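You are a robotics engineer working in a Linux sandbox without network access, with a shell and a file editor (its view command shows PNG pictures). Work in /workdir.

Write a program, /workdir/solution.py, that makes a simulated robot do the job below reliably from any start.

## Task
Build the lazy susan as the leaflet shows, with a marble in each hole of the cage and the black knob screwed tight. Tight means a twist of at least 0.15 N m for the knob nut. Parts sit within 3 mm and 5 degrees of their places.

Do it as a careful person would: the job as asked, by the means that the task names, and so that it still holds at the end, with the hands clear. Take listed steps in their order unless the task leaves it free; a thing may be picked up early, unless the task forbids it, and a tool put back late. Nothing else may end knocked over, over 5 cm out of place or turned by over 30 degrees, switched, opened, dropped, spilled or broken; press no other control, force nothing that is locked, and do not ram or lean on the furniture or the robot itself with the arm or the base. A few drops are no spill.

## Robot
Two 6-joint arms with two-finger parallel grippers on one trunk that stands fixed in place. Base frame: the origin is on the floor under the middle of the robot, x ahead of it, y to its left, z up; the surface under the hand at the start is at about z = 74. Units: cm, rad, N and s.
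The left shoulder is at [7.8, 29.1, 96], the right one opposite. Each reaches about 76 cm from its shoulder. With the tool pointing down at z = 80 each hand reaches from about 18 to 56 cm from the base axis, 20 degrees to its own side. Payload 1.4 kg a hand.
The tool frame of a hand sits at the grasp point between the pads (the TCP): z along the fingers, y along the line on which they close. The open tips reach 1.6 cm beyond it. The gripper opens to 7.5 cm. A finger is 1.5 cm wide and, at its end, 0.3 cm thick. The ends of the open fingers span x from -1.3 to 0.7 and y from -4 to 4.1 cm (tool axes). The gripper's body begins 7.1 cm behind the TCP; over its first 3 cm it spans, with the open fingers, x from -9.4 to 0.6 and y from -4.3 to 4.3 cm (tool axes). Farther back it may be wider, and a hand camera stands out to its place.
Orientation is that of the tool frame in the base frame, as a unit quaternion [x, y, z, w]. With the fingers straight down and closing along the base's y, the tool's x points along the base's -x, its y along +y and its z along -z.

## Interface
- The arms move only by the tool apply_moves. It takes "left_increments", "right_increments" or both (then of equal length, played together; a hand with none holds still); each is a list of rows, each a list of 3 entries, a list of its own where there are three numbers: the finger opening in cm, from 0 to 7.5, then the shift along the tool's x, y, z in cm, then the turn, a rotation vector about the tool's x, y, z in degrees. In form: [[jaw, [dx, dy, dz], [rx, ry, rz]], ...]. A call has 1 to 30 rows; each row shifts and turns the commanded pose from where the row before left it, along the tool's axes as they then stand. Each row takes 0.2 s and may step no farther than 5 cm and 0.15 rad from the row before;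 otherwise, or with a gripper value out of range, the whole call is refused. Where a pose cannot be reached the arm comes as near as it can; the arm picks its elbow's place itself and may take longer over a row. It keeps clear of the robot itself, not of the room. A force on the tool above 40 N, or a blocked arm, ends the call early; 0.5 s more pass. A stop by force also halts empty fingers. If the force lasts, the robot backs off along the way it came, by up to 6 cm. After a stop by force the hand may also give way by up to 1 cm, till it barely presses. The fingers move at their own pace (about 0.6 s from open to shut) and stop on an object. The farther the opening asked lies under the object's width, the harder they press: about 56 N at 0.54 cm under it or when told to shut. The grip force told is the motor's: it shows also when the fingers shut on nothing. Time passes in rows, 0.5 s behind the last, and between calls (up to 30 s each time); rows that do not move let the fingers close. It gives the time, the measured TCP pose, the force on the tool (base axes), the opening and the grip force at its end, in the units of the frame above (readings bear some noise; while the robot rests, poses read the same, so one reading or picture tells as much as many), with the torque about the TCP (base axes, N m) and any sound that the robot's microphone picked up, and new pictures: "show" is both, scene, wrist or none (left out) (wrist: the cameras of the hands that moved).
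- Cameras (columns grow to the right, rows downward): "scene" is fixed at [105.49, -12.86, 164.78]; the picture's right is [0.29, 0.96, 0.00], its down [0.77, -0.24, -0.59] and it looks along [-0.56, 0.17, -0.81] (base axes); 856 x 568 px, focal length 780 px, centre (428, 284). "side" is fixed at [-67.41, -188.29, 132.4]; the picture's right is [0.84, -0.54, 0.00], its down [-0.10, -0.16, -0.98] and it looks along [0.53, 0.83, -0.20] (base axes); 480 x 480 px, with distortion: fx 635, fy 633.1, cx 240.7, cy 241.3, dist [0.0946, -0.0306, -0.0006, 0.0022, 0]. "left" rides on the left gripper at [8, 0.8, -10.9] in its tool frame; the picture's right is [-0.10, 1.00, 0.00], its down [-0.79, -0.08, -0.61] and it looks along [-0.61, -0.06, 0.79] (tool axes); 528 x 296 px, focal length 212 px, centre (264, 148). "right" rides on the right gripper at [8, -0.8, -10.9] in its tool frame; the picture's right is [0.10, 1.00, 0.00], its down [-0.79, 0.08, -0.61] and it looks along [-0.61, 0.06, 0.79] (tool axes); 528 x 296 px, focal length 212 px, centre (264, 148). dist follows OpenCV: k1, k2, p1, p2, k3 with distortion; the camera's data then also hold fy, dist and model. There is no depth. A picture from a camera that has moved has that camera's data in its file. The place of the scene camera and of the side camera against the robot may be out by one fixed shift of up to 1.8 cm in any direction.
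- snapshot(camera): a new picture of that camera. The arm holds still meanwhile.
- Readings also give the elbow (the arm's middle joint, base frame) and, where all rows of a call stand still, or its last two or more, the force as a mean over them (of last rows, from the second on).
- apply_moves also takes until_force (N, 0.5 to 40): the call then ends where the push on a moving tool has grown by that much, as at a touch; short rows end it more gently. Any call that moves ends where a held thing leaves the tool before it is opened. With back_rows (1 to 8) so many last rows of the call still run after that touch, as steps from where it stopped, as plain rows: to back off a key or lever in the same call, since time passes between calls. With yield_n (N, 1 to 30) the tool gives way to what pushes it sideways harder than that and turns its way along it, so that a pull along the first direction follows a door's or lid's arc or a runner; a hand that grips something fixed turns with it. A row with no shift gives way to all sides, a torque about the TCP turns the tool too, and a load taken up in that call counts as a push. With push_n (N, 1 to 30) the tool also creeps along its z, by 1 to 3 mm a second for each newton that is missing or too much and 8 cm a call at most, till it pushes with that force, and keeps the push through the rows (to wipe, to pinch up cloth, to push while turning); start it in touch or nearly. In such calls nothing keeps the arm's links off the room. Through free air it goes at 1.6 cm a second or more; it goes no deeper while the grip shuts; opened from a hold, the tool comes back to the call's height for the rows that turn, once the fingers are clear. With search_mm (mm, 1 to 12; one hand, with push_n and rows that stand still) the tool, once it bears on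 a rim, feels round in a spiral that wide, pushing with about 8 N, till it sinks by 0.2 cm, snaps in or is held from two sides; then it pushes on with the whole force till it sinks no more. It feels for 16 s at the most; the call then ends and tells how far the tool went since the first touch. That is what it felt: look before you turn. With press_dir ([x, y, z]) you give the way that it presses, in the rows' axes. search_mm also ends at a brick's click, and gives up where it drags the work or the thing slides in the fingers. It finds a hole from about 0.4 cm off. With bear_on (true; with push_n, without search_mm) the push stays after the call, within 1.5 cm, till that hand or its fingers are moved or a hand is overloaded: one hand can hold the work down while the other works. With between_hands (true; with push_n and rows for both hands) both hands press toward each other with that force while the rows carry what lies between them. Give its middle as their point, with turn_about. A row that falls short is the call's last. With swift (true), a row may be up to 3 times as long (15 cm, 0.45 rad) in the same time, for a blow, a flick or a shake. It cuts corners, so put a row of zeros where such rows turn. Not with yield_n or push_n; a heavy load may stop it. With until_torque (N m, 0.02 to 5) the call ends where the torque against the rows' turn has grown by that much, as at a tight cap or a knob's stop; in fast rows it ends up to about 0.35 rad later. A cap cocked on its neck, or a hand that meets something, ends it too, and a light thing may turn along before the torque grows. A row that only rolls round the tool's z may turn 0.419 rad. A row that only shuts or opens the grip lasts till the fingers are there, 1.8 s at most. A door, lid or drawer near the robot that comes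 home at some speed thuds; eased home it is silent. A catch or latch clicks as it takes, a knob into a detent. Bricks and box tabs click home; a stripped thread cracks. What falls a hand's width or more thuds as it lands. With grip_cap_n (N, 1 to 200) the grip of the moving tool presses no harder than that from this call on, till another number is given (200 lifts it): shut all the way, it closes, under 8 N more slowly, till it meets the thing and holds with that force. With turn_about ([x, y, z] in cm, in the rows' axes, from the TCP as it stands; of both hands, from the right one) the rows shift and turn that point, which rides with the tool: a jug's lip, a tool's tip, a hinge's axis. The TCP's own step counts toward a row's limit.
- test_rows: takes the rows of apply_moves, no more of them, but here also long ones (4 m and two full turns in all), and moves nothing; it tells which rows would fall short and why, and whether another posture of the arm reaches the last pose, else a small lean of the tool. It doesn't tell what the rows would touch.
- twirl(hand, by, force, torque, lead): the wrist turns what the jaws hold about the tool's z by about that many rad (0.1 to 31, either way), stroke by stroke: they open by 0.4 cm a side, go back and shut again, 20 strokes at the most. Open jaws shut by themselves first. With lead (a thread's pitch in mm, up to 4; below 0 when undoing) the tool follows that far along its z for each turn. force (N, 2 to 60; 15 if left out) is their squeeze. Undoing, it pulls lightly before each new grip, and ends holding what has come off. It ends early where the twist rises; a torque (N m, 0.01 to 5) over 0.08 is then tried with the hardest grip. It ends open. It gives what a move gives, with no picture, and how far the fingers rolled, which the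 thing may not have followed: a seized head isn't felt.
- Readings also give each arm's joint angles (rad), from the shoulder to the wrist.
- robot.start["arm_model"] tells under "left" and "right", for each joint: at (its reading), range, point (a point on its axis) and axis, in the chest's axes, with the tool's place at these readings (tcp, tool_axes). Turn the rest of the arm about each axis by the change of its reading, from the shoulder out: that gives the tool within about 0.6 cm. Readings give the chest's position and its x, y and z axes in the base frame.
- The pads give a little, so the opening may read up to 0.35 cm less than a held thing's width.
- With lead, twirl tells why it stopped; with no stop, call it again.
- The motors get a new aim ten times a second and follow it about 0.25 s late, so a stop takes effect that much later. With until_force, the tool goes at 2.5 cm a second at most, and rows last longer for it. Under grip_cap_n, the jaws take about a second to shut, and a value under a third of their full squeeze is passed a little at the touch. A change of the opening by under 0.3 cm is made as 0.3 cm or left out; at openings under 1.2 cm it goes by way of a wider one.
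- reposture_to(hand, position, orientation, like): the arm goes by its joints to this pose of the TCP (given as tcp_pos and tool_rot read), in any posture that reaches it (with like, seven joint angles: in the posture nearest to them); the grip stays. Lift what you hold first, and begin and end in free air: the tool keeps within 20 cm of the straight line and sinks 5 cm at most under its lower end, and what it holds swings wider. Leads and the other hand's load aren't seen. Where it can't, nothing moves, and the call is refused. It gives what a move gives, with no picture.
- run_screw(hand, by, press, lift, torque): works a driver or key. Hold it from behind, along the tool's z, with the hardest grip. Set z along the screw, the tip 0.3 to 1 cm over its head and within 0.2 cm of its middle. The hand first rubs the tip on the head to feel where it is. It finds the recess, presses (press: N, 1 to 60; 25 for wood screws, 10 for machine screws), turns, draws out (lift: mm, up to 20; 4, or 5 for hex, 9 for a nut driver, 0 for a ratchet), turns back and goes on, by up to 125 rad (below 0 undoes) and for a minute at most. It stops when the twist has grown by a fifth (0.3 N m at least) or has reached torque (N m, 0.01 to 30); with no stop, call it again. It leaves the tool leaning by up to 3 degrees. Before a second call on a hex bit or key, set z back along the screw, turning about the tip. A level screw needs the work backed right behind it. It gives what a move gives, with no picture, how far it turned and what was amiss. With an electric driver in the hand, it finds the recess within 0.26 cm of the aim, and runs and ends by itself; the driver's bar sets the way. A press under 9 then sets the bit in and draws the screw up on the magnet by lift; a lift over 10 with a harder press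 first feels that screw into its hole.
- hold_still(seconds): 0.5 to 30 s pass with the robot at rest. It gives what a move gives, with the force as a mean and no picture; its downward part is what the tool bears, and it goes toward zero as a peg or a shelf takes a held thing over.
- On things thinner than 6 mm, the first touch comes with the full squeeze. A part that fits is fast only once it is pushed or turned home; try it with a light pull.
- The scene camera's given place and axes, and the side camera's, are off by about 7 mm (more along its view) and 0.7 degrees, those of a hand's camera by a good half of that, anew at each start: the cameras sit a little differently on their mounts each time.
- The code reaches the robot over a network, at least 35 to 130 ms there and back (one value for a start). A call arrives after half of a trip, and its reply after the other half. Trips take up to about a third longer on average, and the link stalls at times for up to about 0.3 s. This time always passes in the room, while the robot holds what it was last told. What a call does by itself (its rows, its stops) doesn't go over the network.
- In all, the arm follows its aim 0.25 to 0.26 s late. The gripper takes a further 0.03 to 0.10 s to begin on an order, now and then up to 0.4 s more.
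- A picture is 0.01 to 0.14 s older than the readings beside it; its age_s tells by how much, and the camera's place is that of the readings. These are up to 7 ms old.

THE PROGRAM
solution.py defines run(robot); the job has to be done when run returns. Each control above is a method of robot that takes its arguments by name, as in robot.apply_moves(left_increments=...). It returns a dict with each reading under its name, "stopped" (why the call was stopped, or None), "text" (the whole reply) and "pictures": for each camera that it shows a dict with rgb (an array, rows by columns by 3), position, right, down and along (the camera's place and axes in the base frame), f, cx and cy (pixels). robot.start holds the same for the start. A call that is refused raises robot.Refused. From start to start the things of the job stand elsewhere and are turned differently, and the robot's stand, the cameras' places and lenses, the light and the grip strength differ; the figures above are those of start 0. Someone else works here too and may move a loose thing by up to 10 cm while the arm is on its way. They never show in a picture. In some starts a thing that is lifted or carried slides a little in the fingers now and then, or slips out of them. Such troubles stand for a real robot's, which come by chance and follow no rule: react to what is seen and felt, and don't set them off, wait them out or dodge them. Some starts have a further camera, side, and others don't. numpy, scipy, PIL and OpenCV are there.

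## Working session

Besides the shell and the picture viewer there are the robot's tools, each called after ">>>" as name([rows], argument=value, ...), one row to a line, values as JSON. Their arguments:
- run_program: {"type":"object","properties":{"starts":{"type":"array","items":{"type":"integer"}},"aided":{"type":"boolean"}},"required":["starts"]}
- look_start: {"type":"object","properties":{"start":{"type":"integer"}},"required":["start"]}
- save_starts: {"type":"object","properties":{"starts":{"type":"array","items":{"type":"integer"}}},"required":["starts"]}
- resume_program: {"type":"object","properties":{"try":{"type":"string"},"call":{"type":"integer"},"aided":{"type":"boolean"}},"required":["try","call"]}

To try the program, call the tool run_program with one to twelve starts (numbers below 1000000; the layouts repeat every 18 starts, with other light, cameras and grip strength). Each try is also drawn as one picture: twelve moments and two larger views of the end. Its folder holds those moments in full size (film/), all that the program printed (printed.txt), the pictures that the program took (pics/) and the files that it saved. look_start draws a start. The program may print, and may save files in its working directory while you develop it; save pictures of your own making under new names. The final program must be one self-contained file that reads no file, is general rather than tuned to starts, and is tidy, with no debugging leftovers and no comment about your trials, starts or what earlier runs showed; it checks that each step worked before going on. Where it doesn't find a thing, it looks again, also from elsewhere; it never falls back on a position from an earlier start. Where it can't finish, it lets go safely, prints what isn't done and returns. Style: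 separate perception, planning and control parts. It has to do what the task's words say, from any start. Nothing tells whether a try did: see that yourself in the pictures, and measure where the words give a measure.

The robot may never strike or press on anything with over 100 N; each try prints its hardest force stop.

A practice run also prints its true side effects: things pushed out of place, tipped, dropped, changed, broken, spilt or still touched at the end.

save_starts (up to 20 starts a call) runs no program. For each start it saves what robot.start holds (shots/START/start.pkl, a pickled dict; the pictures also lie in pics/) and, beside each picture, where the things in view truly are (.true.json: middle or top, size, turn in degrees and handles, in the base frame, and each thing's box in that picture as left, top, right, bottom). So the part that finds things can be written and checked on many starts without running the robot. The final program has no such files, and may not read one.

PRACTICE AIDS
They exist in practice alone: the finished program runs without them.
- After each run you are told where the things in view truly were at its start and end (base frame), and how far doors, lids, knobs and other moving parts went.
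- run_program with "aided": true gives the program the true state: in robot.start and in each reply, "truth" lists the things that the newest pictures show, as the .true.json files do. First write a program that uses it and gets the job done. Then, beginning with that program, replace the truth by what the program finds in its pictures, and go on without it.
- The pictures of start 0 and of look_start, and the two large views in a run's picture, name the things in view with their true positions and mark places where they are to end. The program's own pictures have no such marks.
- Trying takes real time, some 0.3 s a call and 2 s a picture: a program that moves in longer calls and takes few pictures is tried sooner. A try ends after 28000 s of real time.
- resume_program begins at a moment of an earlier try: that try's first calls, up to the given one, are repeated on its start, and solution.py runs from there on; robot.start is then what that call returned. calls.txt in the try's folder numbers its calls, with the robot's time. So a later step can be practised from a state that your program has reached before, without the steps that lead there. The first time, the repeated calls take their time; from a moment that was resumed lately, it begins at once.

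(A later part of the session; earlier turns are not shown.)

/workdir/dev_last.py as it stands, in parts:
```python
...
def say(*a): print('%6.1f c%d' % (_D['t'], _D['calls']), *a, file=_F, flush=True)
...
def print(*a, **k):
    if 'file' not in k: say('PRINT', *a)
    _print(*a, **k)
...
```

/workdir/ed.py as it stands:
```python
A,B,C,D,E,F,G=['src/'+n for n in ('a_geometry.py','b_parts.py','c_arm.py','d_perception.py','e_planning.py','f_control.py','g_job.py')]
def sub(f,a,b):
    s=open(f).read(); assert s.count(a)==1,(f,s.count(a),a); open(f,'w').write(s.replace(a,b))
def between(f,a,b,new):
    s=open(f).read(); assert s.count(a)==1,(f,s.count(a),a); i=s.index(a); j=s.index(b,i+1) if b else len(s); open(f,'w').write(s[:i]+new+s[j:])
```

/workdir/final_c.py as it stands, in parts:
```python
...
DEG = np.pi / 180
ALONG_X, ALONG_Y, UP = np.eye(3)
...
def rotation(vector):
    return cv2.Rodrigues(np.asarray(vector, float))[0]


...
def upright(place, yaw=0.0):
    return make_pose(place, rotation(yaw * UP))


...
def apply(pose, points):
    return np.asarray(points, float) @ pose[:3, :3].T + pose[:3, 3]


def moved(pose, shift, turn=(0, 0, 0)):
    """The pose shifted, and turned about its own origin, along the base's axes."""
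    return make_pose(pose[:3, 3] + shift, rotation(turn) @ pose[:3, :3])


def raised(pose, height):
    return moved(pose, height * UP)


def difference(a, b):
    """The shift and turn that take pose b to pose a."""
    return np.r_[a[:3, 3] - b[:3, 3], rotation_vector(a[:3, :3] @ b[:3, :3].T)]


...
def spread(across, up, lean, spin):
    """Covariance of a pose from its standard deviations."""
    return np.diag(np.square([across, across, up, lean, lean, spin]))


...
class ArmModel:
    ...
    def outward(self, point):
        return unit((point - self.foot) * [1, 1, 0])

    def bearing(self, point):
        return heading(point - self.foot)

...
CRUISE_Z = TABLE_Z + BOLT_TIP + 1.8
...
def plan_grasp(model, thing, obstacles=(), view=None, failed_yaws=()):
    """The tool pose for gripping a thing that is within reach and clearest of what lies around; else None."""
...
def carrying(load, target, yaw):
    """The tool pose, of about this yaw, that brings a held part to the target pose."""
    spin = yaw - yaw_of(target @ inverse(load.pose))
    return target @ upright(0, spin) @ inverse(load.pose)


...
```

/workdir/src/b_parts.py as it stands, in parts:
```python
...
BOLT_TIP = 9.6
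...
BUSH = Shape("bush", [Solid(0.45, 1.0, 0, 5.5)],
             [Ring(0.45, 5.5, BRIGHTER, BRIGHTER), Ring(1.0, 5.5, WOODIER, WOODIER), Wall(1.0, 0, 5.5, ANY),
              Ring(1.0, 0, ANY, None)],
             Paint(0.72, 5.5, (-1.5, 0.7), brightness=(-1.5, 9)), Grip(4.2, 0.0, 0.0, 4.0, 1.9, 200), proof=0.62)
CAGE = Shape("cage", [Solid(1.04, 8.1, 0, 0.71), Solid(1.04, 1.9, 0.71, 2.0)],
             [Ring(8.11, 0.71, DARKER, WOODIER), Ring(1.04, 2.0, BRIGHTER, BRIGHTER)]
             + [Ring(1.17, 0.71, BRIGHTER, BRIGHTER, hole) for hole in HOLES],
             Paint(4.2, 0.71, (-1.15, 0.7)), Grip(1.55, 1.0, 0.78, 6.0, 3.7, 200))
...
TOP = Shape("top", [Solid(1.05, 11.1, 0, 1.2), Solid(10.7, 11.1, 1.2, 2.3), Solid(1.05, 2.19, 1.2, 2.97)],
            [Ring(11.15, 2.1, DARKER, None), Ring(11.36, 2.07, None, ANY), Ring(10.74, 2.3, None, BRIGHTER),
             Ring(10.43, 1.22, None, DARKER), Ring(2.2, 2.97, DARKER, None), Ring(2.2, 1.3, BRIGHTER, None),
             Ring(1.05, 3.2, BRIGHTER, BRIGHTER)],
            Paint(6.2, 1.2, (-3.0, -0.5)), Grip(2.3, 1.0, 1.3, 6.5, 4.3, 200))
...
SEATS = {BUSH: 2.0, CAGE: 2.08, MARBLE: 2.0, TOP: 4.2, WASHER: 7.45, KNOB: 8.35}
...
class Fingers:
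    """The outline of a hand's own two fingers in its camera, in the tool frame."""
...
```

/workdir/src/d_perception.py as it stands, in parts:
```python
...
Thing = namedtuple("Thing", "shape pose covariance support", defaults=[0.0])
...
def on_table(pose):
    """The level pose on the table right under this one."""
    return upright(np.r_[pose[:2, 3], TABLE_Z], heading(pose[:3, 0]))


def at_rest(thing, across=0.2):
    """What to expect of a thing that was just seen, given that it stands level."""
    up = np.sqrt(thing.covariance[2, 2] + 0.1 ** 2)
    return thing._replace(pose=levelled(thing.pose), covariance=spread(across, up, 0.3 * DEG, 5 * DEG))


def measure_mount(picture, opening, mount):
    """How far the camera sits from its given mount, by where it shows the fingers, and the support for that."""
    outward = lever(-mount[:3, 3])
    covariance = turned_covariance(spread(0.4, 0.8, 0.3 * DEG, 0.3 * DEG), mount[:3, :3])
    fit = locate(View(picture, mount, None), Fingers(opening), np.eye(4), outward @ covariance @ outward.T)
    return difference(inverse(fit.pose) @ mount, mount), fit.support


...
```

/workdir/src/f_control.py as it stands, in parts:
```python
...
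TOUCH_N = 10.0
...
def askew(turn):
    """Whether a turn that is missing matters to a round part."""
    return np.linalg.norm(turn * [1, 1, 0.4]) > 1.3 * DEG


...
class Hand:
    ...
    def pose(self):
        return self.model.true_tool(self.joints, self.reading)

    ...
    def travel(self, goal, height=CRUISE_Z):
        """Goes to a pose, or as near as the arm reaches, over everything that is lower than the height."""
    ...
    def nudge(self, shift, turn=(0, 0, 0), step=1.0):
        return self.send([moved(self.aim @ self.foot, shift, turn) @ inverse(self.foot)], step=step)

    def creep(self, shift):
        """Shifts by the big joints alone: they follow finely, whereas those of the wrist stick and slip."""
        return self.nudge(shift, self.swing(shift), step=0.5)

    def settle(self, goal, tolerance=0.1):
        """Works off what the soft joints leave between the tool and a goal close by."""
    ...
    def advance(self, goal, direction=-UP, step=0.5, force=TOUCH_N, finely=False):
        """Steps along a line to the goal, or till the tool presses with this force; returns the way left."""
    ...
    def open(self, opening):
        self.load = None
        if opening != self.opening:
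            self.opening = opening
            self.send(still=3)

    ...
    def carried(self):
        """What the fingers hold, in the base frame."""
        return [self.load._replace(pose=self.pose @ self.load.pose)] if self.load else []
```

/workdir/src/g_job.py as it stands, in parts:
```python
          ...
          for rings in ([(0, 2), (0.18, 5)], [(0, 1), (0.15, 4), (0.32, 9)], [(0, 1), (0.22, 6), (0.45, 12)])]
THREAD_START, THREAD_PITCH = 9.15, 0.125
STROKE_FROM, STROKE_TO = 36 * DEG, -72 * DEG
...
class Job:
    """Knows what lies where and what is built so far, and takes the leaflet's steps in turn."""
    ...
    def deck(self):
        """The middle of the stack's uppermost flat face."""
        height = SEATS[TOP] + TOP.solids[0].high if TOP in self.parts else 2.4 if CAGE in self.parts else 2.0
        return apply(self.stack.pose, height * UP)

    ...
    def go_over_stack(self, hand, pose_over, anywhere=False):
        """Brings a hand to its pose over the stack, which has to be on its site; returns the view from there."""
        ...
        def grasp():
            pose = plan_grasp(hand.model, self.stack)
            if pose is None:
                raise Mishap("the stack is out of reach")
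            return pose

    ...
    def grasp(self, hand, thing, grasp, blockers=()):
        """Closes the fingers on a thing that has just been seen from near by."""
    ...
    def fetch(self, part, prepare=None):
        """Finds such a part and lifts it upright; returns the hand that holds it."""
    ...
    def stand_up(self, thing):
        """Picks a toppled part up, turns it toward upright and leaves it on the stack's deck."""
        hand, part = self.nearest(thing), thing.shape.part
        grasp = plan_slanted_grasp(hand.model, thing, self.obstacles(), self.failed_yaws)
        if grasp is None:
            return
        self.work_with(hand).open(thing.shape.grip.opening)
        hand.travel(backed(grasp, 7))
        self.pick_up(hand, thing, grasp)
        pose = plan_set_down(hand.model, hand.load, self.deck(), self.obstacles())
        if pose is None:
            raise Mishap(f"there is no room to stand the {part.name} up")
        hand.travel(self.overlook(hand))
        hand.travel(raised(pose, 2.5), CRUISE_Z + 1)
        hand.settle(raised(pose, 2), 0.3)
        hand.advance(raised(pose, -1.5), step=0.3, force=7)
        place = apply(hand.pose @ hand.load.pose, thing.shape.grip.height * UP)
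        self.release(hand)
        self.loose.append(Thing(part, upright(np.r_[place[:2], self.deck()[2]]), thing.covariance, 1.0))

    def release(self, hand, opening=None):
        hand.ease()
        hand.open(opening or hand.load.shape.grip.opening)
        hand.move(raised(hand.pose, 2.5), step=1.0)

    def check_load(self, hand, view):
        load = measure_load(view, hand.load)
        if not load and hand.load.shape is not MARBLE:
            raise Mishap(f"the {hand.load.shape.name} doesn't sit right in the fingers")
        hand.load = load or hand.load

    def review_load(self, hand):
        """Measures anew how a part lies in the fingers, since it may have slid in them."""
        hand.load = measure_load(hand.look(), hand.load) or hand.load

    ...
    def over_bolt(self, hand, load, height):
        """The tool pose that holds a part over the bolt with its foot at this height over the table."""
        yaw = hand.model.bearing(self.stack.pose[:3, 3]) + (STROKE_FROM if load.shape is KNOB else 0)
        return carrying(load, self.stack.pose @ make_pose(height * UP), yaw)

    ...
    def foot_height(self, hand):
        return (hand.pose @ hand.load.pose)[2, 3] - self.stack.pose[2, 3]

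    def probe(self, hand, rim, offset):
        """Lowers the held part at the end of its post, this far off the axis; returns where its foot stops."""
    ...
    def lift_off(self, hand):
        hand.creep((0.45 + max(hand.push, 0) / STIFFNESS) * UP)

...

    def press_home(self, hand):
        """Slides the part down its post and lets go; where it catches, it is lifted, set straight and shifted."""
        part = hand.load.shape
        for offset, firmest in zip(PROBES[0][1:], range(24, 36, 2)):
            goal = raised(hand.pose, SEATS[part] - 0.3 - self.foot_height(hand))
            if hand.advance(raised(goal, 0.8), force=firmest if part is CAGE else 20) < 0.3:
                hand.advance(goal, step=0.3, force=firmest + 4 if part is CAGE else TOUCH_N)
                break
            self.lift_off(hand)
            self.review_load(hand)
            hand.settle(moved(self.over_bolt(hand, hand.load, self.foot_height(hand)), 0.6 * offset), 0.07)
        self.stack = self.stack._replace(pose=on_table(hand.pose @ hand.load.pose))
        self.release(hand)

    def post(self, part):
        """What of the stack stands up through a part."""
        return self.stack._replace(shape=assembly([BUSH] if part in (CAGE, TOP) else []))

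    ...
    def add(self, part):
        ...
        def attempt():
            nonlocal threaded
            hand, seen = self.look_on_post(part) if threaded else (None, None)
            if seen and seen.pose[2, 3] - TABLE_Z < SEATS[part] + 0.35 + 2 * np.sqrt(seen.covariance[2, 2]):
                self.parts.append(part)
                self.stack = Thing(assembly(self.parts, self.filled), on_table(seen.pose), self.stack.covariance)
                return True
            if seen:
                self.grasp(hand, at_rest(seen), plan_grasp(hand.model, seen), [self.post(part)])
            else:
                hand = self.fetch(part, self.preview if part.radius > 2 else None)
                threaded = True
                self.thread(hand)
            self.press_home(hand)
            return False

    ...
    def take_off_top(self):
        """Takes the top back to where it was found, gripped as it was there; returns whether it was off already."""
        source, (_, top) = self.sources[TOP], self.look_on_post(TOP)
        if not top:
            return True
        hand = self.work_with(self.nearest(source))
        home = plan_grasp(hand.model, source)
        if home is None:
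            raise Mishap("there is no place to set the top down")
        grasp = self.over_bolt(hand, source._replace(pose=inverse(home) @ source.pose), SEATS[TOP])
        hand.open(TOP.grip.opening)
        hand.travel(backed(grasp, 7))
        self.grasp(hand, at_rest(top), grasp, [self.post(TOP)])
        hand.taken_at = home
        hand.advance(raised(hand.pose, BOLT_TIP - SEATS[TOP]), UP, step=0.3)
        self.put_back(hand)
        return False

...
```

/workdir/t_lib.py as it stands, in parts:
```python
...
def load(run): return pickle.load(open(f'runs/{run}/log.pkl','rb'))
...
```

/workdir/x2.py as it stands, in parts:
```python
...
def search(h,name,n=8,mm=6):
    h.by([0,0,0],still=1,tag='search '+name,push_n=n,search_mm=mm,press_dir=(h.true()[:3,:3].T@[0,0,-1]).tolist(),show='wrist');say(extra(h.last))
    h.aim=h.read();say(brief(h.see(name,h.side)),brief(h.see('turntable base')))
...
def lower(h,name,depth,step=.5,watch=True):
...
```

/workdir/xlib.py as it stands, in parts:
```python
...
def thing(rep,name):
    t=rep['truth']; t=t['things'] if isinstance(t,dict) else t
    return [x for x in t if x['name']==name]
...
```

View /workdir/v/m7016.png

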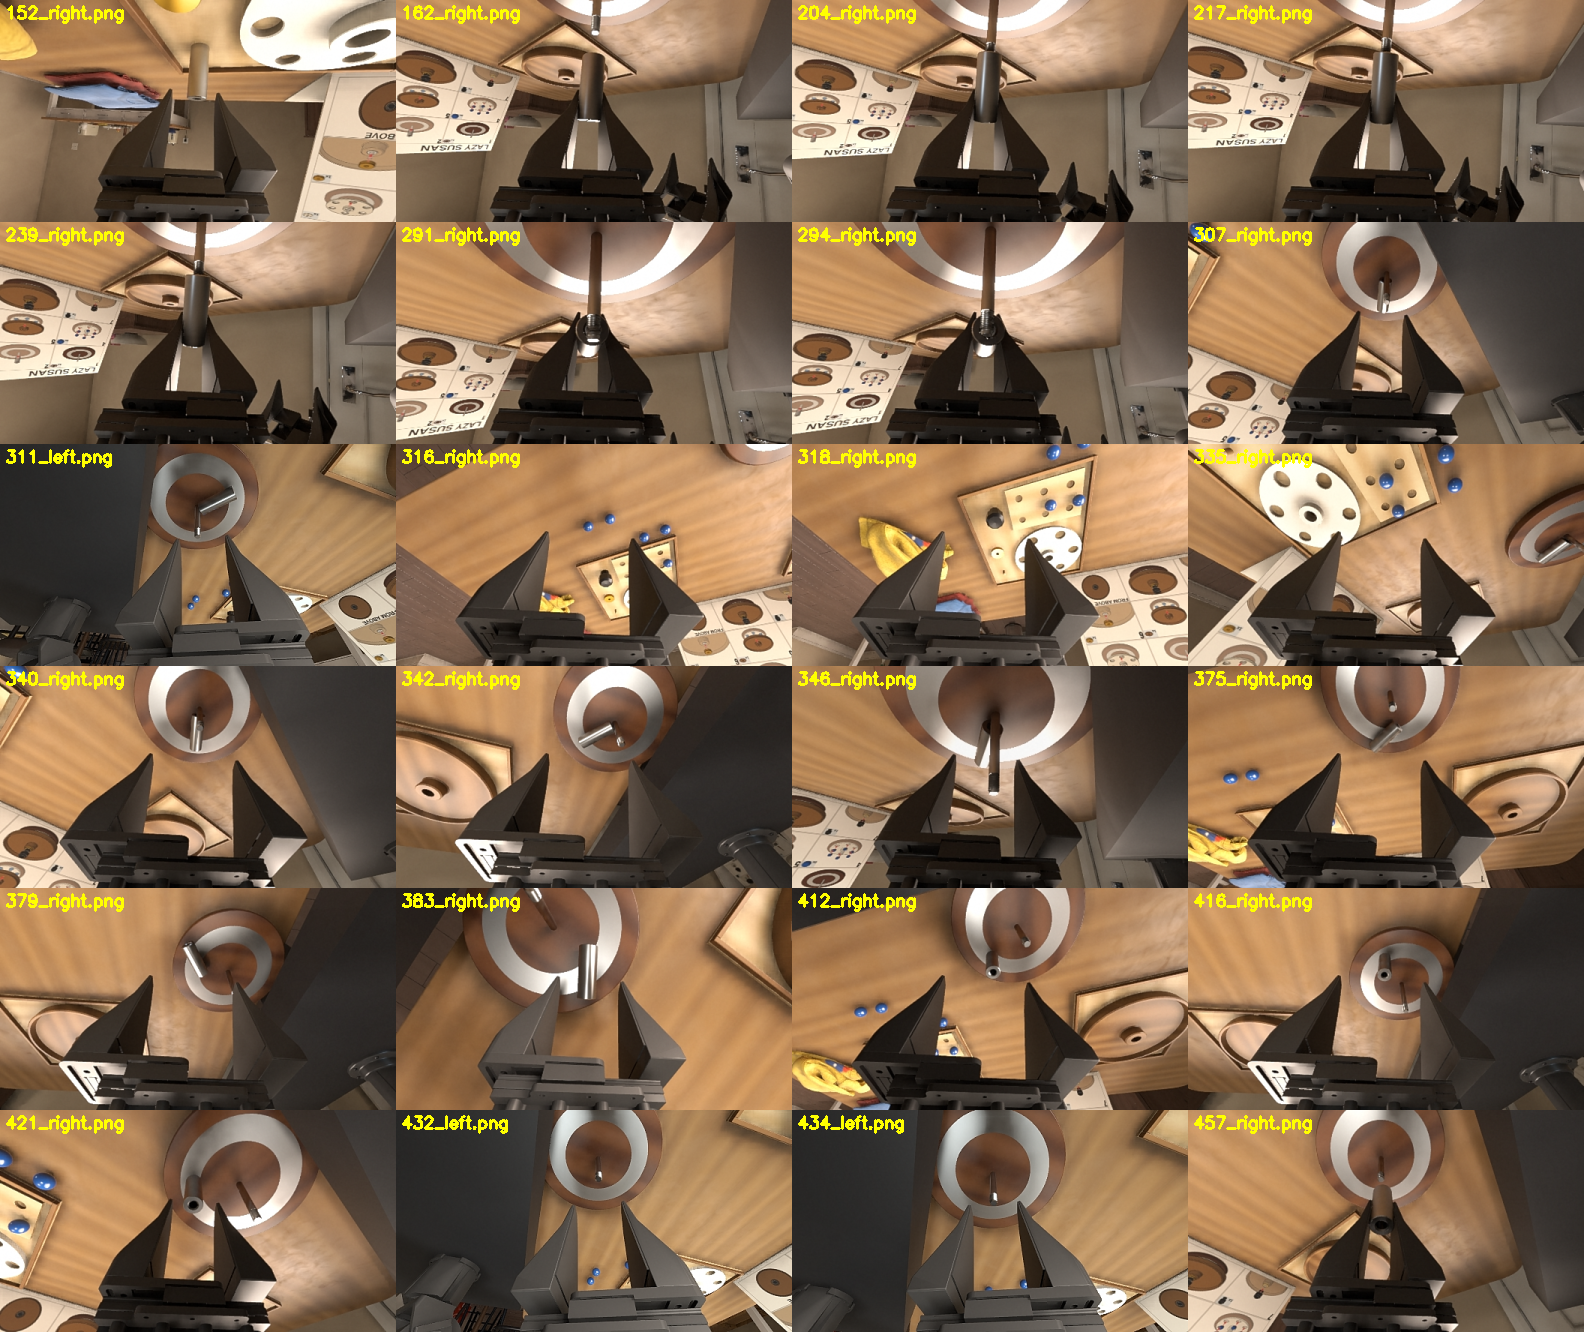

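```bash
cd /workdir
cat > x_ledge.py <<'EOF'
_thread=Job.thread
def _th(s,hand):
    _thread(s,hand)
    if hand.load.shape is not CAGE: return
    out=hand.model.outward(s.stack.pose[:3,3])
    def where(): return (hand.pose@hand.load.pose)[:3,3]
    def rel(p):
        d=p-s.stack.pose[:3,3]; return '%.2f %.2f h %.2f'%(d@out,d@np.cross(UP,out),d[2])
    say('LEDGE threaded',rel(where()),'F',hand.push)
    centre=(where()-s.stack.pose[:3,3])*[1,1,0]
    for k in (0,4,1,5,7,3,2,6,0,4):
        s.lift_off(hand)
        off=centre+0.2*rotation(k*45*DEG*UP)@out
        at=lambda h: moved(s.over_bolt(hand,hand.load,h),off)
        hand.settle(at(7.1),0.07)
        p0=rel(where()); lag0=difference(hand.reading,hand.aim)[:3]
        hand.advance(at(6.3),step=0.2,force=10,finely=True)
        say('LEDGE dir',k*45,'from',p0,'lag %.2f'%(lag0@out),'to',rel(where()),'F',hand.push,'CAUGHT' if where()[2]-s.stack.pose[2,3]>6.45 else '')
    s.review_load(hand)
    raise SystemExit
Job.thread=_th
_run2=run
def run(robot):
    try: _run2(robot)
    except SystemExit: pass
EOF
cat build.py; python build.py x_ledge.py; python - <<'EOF'
import glob,re
for f in sorted(glob.glob('runs/*/say.txt')):
    if int(f[5:8])<24: continue
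    for l in open(f):
        m=re.search(r' \. [lr] (\S+) .*yt (\S+) (\S+) .* w ([\d.]+)',l)
        if m and 'thread' in m.group(1) and abs(float(m.group(4))-1.87)<.12:
            if float(m.group(3))>=39: print(f[5:-8],int(f[5:-8].split('start')[1])%18,m.group(3),end=' | ')
            break
EOF
```

```text
import glob,sys
code=''.join(open(f).read() for f in sorted(glob.glob('src/*.py')))
if 'final' not in sys.argv: code+='\n\n'+open('dev.py').read()
for a in sys.argv[1:]:
    if a.endswith('.py'): code+='\n\n'+open(a).read()
open('solution.py','w').write(code);compile(code,'solution.py','exec');print(len(code.split('\n')),'lines')
2084 lines
024_start1009 1 40 | 024_start1013 5 40 | 025_start1012 4 39 | 026_start2017 1 40 | 026_start2020 4 40 | 026_start2021 5 39 | 026_start2030 14 44 | 027_start3007 1 40 | 027_start3010 4 39 | 027_start3011 5 40 | 028_start3020 14 44 | 028_start3025 1 44 | 030_start3007 1 40 | 034_start4028 14 43 | 035_start4028 14 44 | 036_start4015 1 40 | 036_start4028 14 44 | 038_start5009 5 40 | 047_start5009 5 39 | 047_start6013 1 39 | 048_start4028 14 44 | 052_start7016 14 43 | 
```

>>> run_program(starts=[7019,4017,4031,3013], aided=true)

```text
start 7019: the program ran to its end; ended at 549 s after 376 calls; force stops 0; side effects: susan cage is still touched; picture: runs/053_start7019/film.png
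truly, at the start (base frame, cm): turntable base middle [49.8, -3.1, 78.8], turned 39.0 degrees; bush middle [65.5, -42.0, 77.3], turned -90.0 degrees; marble cage middle [62.0, -30.0, 75.6], turned -90.0 degrees; marble middle [50.5, -25.0, 75.9], turned 180.0 degrees; marble middle [50.5, -29.8, 75.9], turned 180.0 degrees; marble middle [50.3, -37.9, 75.7], turned -91.0 degrees; marble middle [45.7, -25.0, 75.9], turned 180.0 degrees; marble middle [45.7, -29.8, 75.9], turned 180.0 degrees; marble middle [45.9, -41.4, 75.7], turned -11.0 degrees; turntable top middle [54.6, 27.4, 76.2], turned -81.0 degrees; thick washer middle [58.0, -42.0, 75.0], turned -90.0 degrees; knob nut middle [39.8, -36.9, 76.0], turned 120.0 degrees; yellow t-shirt middle [51.7, -63.7, 76.3], its own corners (two of the hem, then the upper outer ends) [[53.7, -72.5, 74.2], [59.6, -65.5, 75.5], [60.5, -58.1, 75.1], [41.6, -67.1, 74.1]], the middle of its top edge [55.0, -52.9, 75.4], 24% lying open; marble tray middle [56.5, -33.5, 75.0], turned -90.0 degrees; turntable tray middle [54.6, 27.4, 74.7], turned -81.0 degrees
truly, at the end (base frame, cm): turntable base middle [32.3, 0.9, 78.8], turned 38.0 degrees; bush middle [32.2, 0.8, 78.8], turned -34.0 degrees; marble cage middle [32.2, 0.9, 81.3], turned -37.0 degrees; marble middle [50.5, -25.0, 75.9], turned 180.0 degrees; marble middle [50.5, -29.8, 75.9], turned 180.0 degrees; marble middle [50.3, -37.9, 75.7], turned -91.0 degrees; marble middle [45.7, -25.0, 75.9], turned 180.0 degrees; marble middle [45.7, -29.8, 75.9], turned 180.0 degrees; marble middle [45.9, -41.4, 75.7], turned -11.0 degrees; turntable top middle [54.6, 27.4, 76.2], turned -81.0 degrees; thick washer middle [58.0, -42.0, 75.0], turned -90.0 degrees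; knob nut middle [39.8, -36.9, 76.0], turned 120.0 degrees; turntable tray middle [54.6, 27.4, 74.7], turned -81.0 degrees; marble tray middle [56.5, -33.5, 75.0], turned -90.0 degrees

start 4017: the program ran to its end; ended at 474 s after 328 calls; force stops 0; side effects: susan cage is still touched; picture: runs/053_start4017/film.png
truly, at the start (base frame, cm): turntable base middle [54.8, 4.0, 78.8], turned -92.0 degrees; bush middle [65.5, -32.0, 77.3], turned -90.0 degrees; marble cage middle [62.0, -20.0, 75.6], turned -90.0 degrees; marble middle [48.3, -6.1, 75.1], turned 22.0 degrees; marble middle [39.0, -21.1, 75.1], turned 83.0 degrees; marble middle [34.7, -27.4, 75.1], turned 162.0 degrees; marble middle [49.8, -20.2, 76.2], turned -67.0 degrees; marble middle [45.7, -19.8, 75.9], turned 180.0 degrees; marble middle [52.0, -31.4, 75.7], turned 81.0 degrees; turntable top middle [54.9, 34.2, 76.2], turned -90.0 degrees; thick washer middle [58.0, -32.0, 75.0], turned -90.0 degrees; knob nut middle [43.8, -31.5, 76.6], turned -10.0 degrees; yellow t-shirt middle [51.7, -53.7, 76.3], its own corners (two of the hem, then the upper outer ends) [[53.7, -62.5, 74.2], [59.6, -55.5, 75.5], [60.5, -48.1, 75.1], [41.6, -57.1, 74.1]], the middle of its top edge [55.0, -42.9, 75.4], 24% lying open; turntable tray middle [54.9, 34.2, 74.7], turned -90.0 degrees
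truly, at the end (base frame, cm): turntable base middle [31.0, -1.3, 78.8], turned -92.0 degrees; bush middle [31.0, -1.3, 78.8], turned -39.0 degrees; marble cage middle [31.1, -1.3, 81.3], turned -50.0 degrees; marble middle [48.3, -6.1, 75.1], turned 22.0 degrees; marble middle [39.0, -21.1, 75.1], turned 83.0 degrees; marble middle [34.7, -27.4, 75.1], turned 162.0 degrees; marble middle [49.8, -20.2, 76.2], turned -67.0 degrees; marble middle [45.7, -19.8, 75.9], turned 180.0 degrees; marble middle [52.0, -31.4, 75.7], turned 81.0 degrees; turntable top middle [54.9, 34.2, 76.2], turned -90.0 degrees; thick washer middle [58.0, -32.0, 75.0], turned -90.0 degrees; knob nut middle [43.8, -31.5, 76.6], turned -10.0 degrees; marble tray middle [56.5, -23.5, 75.0], turned -90.0 degrees; turntable tray middle [54.9, 34.2, 74.7], turned -90.0 degrees

start 4031: the program ran to its end; ended at 594 s after 381 calls; force stops 0; side effects: susan cage is still touched; picture: runs/053_start4031/film.png
truly, at the start (base frame, cm): turntable base middle [49.8, -3.1, 78.8], turned 39.0 degrees; bush middle [65.5, -42.0, 77.3], turned -90.0 degrees; marble cage middle [62.0, -30.0, 75.6], turned -90.0 degrees; marble middle [50.5, -25.0, 75.9], turned 180.0 degrees; marble middle [50.5, -29.8, 75.9], turned 180.0 degrees; marble middle [50.3, -37.9, 75.7], turned -91.0 degrees; marble middle [45.7, -25.0, 75.9], turned 180.0 degrees; marble middle [45.7, -29.8, 75.9], turned 180.0 degrees; marble middle [45.9, -41.4, 75.7], turned -11.0 degrees; turntable top middle [54.6, 27.4, 76.2], turned -81.0 degrees; thick washer middle [58.0, -42.0, 75.0], turned -90.0 degrees; knob nut middle [39.8, -36.9, 76.0], turned 120.0 degrees; yellow t-shirt middle [51.7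, -63.7, 76.3], its own corners (two of the hem, then the upper outer ends) [[53.7, -72.5, 74.2], [59.6, -65.5, 75.5], [60.5, -58.1, 75.1], [41.6, -67.1, 74.1]], the middle of its top edge [55.0, -52.9, 75.4], 24% lying open; marble tray middle [56.5, -33.5, 75.0], turned -90.0 degrees; turntable tray middle [54.6, 27.4, 74.7], turned -81.0 degrees
truly, at the end (base frame, cm): turntable base middle [32.5, 0.8, 78.8], turned 40.0 degrees; bush middle [32.5, 0.8, 78.8], turned -21.0 degrees; marble cage middle [32.5, 0.8, 81.2], turned -40.0 degrees; marble middle [50.5, -25.0, 75.9], turned 180.0 degrees; marble middle [50.5, -29.8, 75.9], turned 180.0 degrees; marble middle [50.3, -37.9, 75.7], turned -91.0 degrees; marble middle [45.7, -25.0, 75.9], turned 180.0 degrees; marble middle [45.7, -29.8, 75.9], turned 180.0 degrees; marble middle [45.9, -41.4, 75.7], turned -11.0 degrees; turntable top middle [54.6, 27.4, 76.2], turned -81.0 degrees; thick washer middle [58.0, -42.0, 75.0], turned -90.0 degrees; knob nut middle [39.8, -36.9, 76.0], turned 120.0 degrees; turntable tray middle [54.6, 27.4, 74.7], turned -81.0 degrees; marble tray middle [56.5, -33.5, 75.0], turned -90.0 degrees
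Trying again: the cage slipped out of the fingers.

start 3013: the program ran to its end; ended at 492 s after 347 calls; force stops 0; side effects: susan cage is still touched; picture: runs/053_start3013/film.png
truly, at the start (base frame, cm): turntable base middle [59.2, 4.8, 78.8], turned -167.0 degrees; bush middle [65.5, -32.0, 77.3], turned -90.0 degrees; marble cage middle [62.0, -20.0, 75.6], turned -90.0 degrees; marble middle [50.5, -15.0, 75.9], turned 180.0 degrees; marble middle [50.5, -19.8, 75.9], turned 180.0 degrees; marble middle [50.5, -24.6, 75.9], turned 180.0 degrees; marble middle [46.0, -12.9, 76.2], turned -93.0 degrees; marble middle [39.3, -19.2, 75.1], turned 152.0 degrees; marble middle [39.5, -24.1, 75.1], turned -76.0 degrees; turntable top middle [56.7, 34.6, 76.2], turned -89.0 degrees; thick washer middle [58.0, -32.0, 75.0], turned -90.0 degrees; knob nut middle [45.8, -32.3, 76.6], turned 3.0 degrees; yellow t-shirt middle [51.7, -53.7, 76.3], its own corners (two of the hem, then the upper outer ends) [[53.7, -62.5, 74.2], [59.6, -55.5, 75.5], [60.5, -48.1, 75.1], [41.6, -57.1, 74.1]], the middle of its top edge [55.0, -42.9, 75.4], 24% lying open; turntable tray middle [56.7, 34.6, 74.7], turned -89.0 degrees
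truly, at the end (base frame, cm): turntable base middle [30.4, 0.1, 78.8], turned -168.0 degrees; bush middle [30.4, 0.1, 78.7], turned -41.0 degrees; marble cage middle [30.4, 0.1, 81.3], turned -50.0 degrees; marble middle [50.5, -15.0, 75.9], turned 180.0 degrees; marble middle [50.5, -19.8, 75.9], turned 180.0 degrees; marble middle [50.5, -24.6, 75.9], turned 180.0 degrees; marble middle [46.0, -12.9, 76.2], turned -93.0 degrees; marble middle [39.3, -19.2, 75.1], turned 152.0 degrees; marble middle [39.5, -24.1, 75.1], turned -76.0 degrees; turntable top middle [56.7, 34.6, 76.2], turned -89.0 degrees; thick washer middle [58.0, -32.0, 75.0], turned -90.0 degrees; knob nut middle [45.8, -32.3, 76.6], turned 3.0 degrees; marble tray middle [56.5, -23.5, 75.0], turned -90.0 degrees; turntable tray middle [56.7, 34.6, 74.7], turned -89.0 degrees
```

```bash
cd /workdir; for d in runs/053_*; do echo $d; grep 'LEDGE' $d/say.txt | sed -E 's/^ *[0-9.]+ //'; grep 'measure_load cage' $d/say.txt | tail -2 | cut -c1-220; done
```

```text
runs/053_start3013
c217 LEDGE threaded 0.00 -0.24 h 6.64 F -0.4
c227 LEDGE dir 0 from 0.23 -0.29 h 7.14 lag -0.35 to 0.17 -0.24 h 6.65 F 11.7 CAUGHT
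c239 LEDGE dir 180 from -0.17 -0.28 h 7.08 lag -0.29 to -0.11 -0.24 h 6.30 F 9.4 
c253 LEDGE dir 45 from 0.06 -0.12 h 7.04 lag -0.50 to 0.04 -0.14 h 6.34 F 5.9 
c267 LEDGE dir 225 from -0.03 -0.42 h 7.11 lag 0.08 to -0.10 -0.36 h 6.33 F 1.6 
c279 LEDGE dir 315 from 0.03 -0.43 h 7.12 lag -0.41 to 0.02 -0.39 h 6.35 F 2.7 
c293 LEDGE dir 135 from -0.09 -0.13 h 7.18 lag 0.08 to -0.11 -0.23 h 6.34 F 2.0 
c306 LEDGE dir 90 from -0.08 -0.05 h 7.11 lag -0.06 to -0.05 -0.07 h 6.34 F 3.3 
c319 LEDGE dir 270 from -0.01 -0.44 h 7.13 lag -0.13 to -0.02 -0.45 h 6.35 F 2.6 
c331 LEDGE dir 0 from 0.06 -0.31 h 7.07 lag -0.99 to 0.08 -0.32 h 6.34 F 3.4 
c346 LEDGE dir 180 from -0.05 -0.31 h 7.29 lag 0.10 to -0.12 -0.27 h 6.30 F 5.9 
 357.9 c210 FIT 55 measure_load cage [30.31  0.11 81.84] sup 0.85 sd [0.   0.   0.01] err [-0.09 -0.29  0.24] tilt 1/0.2 moved [-0. -0. -0.] [ 0.04 -0.01  0.09] 0.2s
 492.4 c347 FIT 56 measure_load cage [30.27 -0.28 80.45] sup 0.84 sd [0.   0.   0.01] err [-0.12 -0.39  0.15] tilt 0/0.6 moved [ 0.01 -0.    0.01] [ 0.11 -0.32  0.75] 0.2s
runs/053_start4017
c198 LEDGE threaded -0.17 -0.12 h 6.58 F -1.1
c211 LEDGE dir 0 from -0.01 -0.17 h 7.13 lag -0.71 to -0.01 -0.10 h 6.32 F 8.5 
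c225 LEDGE dir 180 from -0.14 -0.16 h 7.19 lag 0.93 to -0.32 -0.07 h 6.33 F 3.0 
c239 LEDGE dir 45 from -0.31 -0.02 h 7.05 lag -1.16 to -0.19 -0.00 h 6.33 F 7.2 
c255 LEDGE dir 225 from -0.15 -0.25 h 7.18 lag -0.57 to -0.25 -0.23 h 6.31 F 6.4 
c267 LEDGE dir 315 from -0.15 -0.28 h 7.11 lag -0.84 to -0.17 -0.30 h 6.34 F 2.7 
c281 LEDGE dir 135 from -0.22 -0.08 h 7.14 lag -0.19 to -0.27 -0.01 h 6.32 F 0.3 
c290 LEDGE dir 90 from -0.24 0.03 h 7.11 lag -0.03 to -0.22 0.06 h 6.33 F 3.5 
c301 LEDGE dir 270 from -0.17 -0.31 h 7.09 lag -0.28 to -0.17 -0.29 h 6.34 F 0.7 
c313 LEDGE dir 0 from -0.11 -0.13 h 7.01 lag -1.13 to -0.09 -0.14 h 6.32 F 2.2 
c327 LEDGE dir 180 from -0.21 -0.17 h 7.33 lag -0.11 to -0.28 -0.03 h 6.33 F 0.2 
 328.9 c183 FIT 53 measure_load cage [30.09 -1.68 85.68] sup 0.94 sd [0. 0. 0.] err [-0.91 -0.38  0.08] tilt 1/0.4 moved [-0.07  0.    0.05] [-0.15 -0.6  -0.02] 0.2s
 473.7 c328 FIT 54 measure_load cage [30.06 -1.64 80.36] sup 0.95 sd [0. 0. 0.] err [-1.04 -0.34  0.06] tilt 0/0.1 moved [ 0.   -0.    0.01] [ 0.21 -0.16  0.53] 0.3s
runs/053_start4031
c251 LEDGE threaded -0.02 -0.09 h 6.58 F 3.1
c265 LEDGE dir 0 from 0.17 -0.05 h 7.18 lag -0.10 to 0.11 -0.14 h 6.67 F 12.4 CAUGHT
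c278 LEDGE dir 180 from -0.22 -0.11 h 7.13 lag 0.22 to -0.19 -0.07 h 6.29 F 4.4 
c290 LEDGE dir 45 from -0.02 0.01 h 7.05 lag -0.13 to -0.06 0.02 h 6.34 F 0.3 
c303 LEDGE dir 225 from -0.14 -0.22 h 7.10 lag 0.22 to -0.14 -0.24 h 6.32 F 0.9 
c316 LEDGE dir 315 from -0.04 -0.28 h 7.09 lag -0.37 to -0.03 -0.21 h 6.35 F -0.7 
c331 LEDGE dir 135 from -0.09 0.05 h 7.09 lag 0.38 to -0.18 0.03 h 6.28 F 2.4 
c341 LEDGE dir 90 from -0.11 0.10 h 7.13 lag 0.55 to -0.16 0.09 h 6.32 F 2.0 
c352 LEDGE dir 270 from -0.10 -0.28 h 7.10 lag 0.19 to -0.11 -0.27 h 6.33 F 0.4 
c365 LEDGE dir 0 from -0.02 -0.13 h 7.19 lag -0.74 to 0.08 -0.07 h 6.29 F 2.2 
c380 LEDGE dir 180 from -0.03 -0.05 h 6.99 lag 0.71 to -0.16 -0.09 h 6.31 F 3.2 
 444.3 c240 FIT 65 measure_load cage [29.95  1.42 81.64] sup 0.82 sd [0.   0.   0.01] err [-2.56  0.51  0.14] tilt 1/1.1 moved [-0.    0.    0.01] [ 0.05 -0.06  0.07] 0.2s
 593.9 c381 FIT 66 measure_load cage [29.84  1.24 80.35] sup 0.84 sd [0.   0.   0.01] err [-2.68  0.42  0.15] tilt 1/1.3 moved [ 0.    0.   -0.01] [0.19 0.01 0.17] 0.3s
runs/053_start7019
c248 LEDGE threaded -0.07 0.01 h 6.60 F 1.5
c261 LEDGE dir 0 from 0.07 0.04 h 7.14 lag -0.31 to 0.08 0.04 h 6.24 F 4.8 
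c274 LEDGE dir 180 from -0.15 0.01 h 7.24 lag 0.95 to -0.26 0.02 h 6.33 F -0.3 
c286 LEDGE dir 45 from -0.20 0.12 h 6.89 lag -0.96 to -0.19 0.12 h 6.33 F 1.4 
c300 LEDGE dir 225 from -0.08 -0.09 h 7.32 lag -0.26 to -0.15 -0.09 h 6.28 F 1.0 
c312 LEDGE dir 315 from -0.07 -0.12 h 7.08 lag -0.65 to -0.07 -0.10 h 6.33 F 0.4 
c326 LEDGE dir 135 from -0.12 0.17 h 7.15 lag 0.03 to -0.18 0.15 h 6.32 F -1.2 
c334 LEDGE dir 90 from -0.15 0.20 h 7.08 lag 0.24 to -0.13 0.19 h 6.34 F -1.1 
c347 LEDGE dir 270 from -0.15 -0.18 h 7.16 lag -0.22 to -0.13 -0.20 h 6.30 F 0.1 
c360 LEDGE dir 0 from 0.04 0.01 h 7.17 lag -0.98 to 0.01 0.06 h 6.32 F 1.3 
c375 LEDGE dir 180 from -0.13 0.14 h 7.26 lag 0.19 to -0.18 0.08 h 6.32 F 0.7 
 412.8 c237 FIT 57 measure_load cage [29.77  1.47 81.57] sup 0.88 sd [0.   0.   0.01] err [-2.52  0.58  0.17] tilt 2/0.8 moved [0.   0.   0.01] [ 0.16 -0.09  0.45] 0.2s
 549.0 c376 FIT 58 measure_load cage [29.67  1.44 80.34] sup 0.89 sd [0.   0.   0.01] err [-2.54  0.54  0.04] tilt 0/0.4 moved [ 0. -0.  0.] [ 0.11  0.04 -0.02] 0.2s
```

```bash
cd /workdir && python - <<'EOF'
from ed import *
sub(G,'''THREAD_START, THREAD_PITCH''','''# The height at which a ledge in the cage's bore meets the bush; the tight fit begins a little lower.
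CAGE_LEDGE = 6.6
# Held at a steeper tilt than this, a long part is pushed out of line between the pads.
STEEPEST = 38 * DEG
THREAD_START, THREAD_PITCH''')
between(G,'''    def press_home(self, hand):''','''    def post(self, part):''','''    def play(self, hand):
        """Offsets from the post's axis round the one that the held part has now, beginning toward the arm."""
        foot = (hand.pose @ hand.load.pose - self.stack.pose)[:3, 3] * [1, 1, 0]
        inward = -0.15 * hand.model.outward(self.stack.pose[:3, 3])
        return [foot + rotation(turn * DEG * UP) @ inward for turn in (0, 60, -60, 0, 120, -120)]

    def pass_ledge(self, hand):
        """Feels the cage lightly down to its tight fit, so that it isn't pressed crooked on the ledge."""
        for offset in self.play(hand):
            if self.foot_height(hand) < CAGE_LEDGE - 0.3 or self.probe(hand, CAGE_LEDGE, offset) < CAGE_LEDGE - 0.15:
                return
            self.lift_off(hand)
            self.review_load(hand)

    def press_home(self, hand):
        """Slides the part down its post and lets go; where it catches, it is lifted, set straight and shifted."""
        part = hand.load.shape
        if part is CAGE:
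            self.pass_ledge(hand)
        for offset, firmest in zip(self.play(hand), range(24, 36, 2)):
            goal = raised(hand.pose, SEATS[part] - 0.3 - self.foot_height(hand))
            if hand.advance(raised(goal, 0.8), force=firmest if part is CAGE else 20) < 0.3:
                hand.advance(goal, step=0.3, force=firmest + 4 if part is CAGE else TOUCH_N)
                break
            self.lift_off(hand)
            self.review_load(hand)
            hand.settle(moved(self.over_bolt(hand, hand.load, self.foot_height(hand)), offset), 0.07)
        self.stack = self.stack._replace(pose=on_table(hand.pose @ hand.load.pose))
        self.release(hand)

''')
sub(G,'''                self.grasp(hand, at_rest(seen), plan_grasp(hand.model, seen), [self.post(part)])
            else:
                hand = self.fetch(part, self.preview if part.radius > 2 else None)
                threaded = True
''','''                self.grasp(hand, leaning(seen), plan_grasp(hand.model, seen), [self.post(part)])
                self.review_load(hand)
            else:
                hand = self.fetch(part, self.preview if part.radius > 2 else None)
                if part is BUSH and -hand.pose[2, 2] < np.cos(STEEPEST):
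                    hand = self.grip_from_above(hand)
                threaded = True
''')
sub(G,'''        self.grasp(hand, at_rest(top), grasp, [self.post(TOP)])''','''        self.grasp(hand, leaning(top), grasp, [self.post(TOP)])''')
sub(G,'''        hand.travel(raised(pose, 2.5), CRUISE_Z + 1)
        hand.settle(raised(pose, 2), 0.3)
        hand.advance(raised(pose, -1.5), step=0.3, force=7)
        place = apply(hand.pose @ hand.load.pose, thing.shape.grip.height * UP)
        self.release(hand)
        self.loose.append(Thing(part, upright(np.r_[place[:2], self.deck()[2]]), thing.covariance, 1.0))
''','''        self.set_on_deck(hand, part, pose, 1.5)

    def grip_from_above(self, hand):
        """Stands the held part on the near side of the stack's deck, and picks it up anew from there."""
        def stand():
            place = self.deck() - 6.2 * hand.model.outward(self.deck())
            return carrying(hand.load, upright(place), hand.model.bearing(place))

        part = hand.load.shape
        self.check_load(hand, self.go_over_stack(hand, lambda: raised(stand(), BOLT_TIP)))
        self.set_on_deck(hand, part, stand(), 0.4)
        return self.fetch(part)

    def set_on_deck(self, hand, part, pose, slack):
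        """Lowers the load till it touches the deck, at most `slack` beyond this pose, and lets go."""
        hand.travel(raised(pose, 2.5), CRUISE_Z + 1)
        hand.settle(raised(pose, 2), 0.3)
        hand.advance(raised(pose, -slack), step=0.3, force=7)
        load = hand.carried()[0]
        place = apply(load.pose, load.shape.grip.height * UP)
        self.release(hand)
        self.loose.append(at_rest(Thing(part, upright(np.r_[place[:2], self.deck()[2]]), load.covariance, 1.0)))
''')
sub(D,'''def measure_mount(''','''def leaning(thing):
    """What to expect of a thing that was just seen on a post, where it may have stuck askew."""
    return thing._replace(covariance=spread(0.2, 0.2, 2 * DEG, 5 * DEG))


def measure_mount(''')
EOF
cat > x_cock.py <<'EOF'
# stop after the cage; first cage insertion is left cocked on the bush
_ph=Job.press_home
def _p(s,hand):
    if hand.load.shape is CAGE and not getattr(s,'cocked',0):
        s.cocked=1
        out=hand.model.outward(s.stack.pose[:3,3])
        s.lift_off(hand)
        hand.creep(0.45*out)
        hand.nudge(0*UP,9*DEG*np.cross(UP,out))
        for _ in range(9):
            if hand.push>26 or s.foot_height(hand)<6.3: break
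            hand.creep(-0.25*UP)
        say('COCK h %.2f'%s.foot_height(hand),hand.push); s.review_load(hand)
        s.release(hand); return
    _ph(s,hand)
Job.press_home=_p
_steps=Job.steps
Job.steps=lambda s:_steps(s)[:3]
EOF
cat > x_three.py <<'EOF'
_steps=Job.steps
Job.steps=lambda s:_steps(s)[:3]
EOF
cat mm.sh; python build.py x_cock.py
```

```text
#!/bin/bash
# mm.sh "seed layout events" ... : two mocks at a time
printf '%s\n' "$@" | xargs -P2 -I{} bash -c 'set -- {}; s=$1; shift; o=$(SEED=$s OMP_NUM_THREADS=1 python mock.py "$@" 2>&1 | cut -c1-130 | uniq -c | tail -n 12); echo "== $s $*"; echo "$o"'
2121 lines
```

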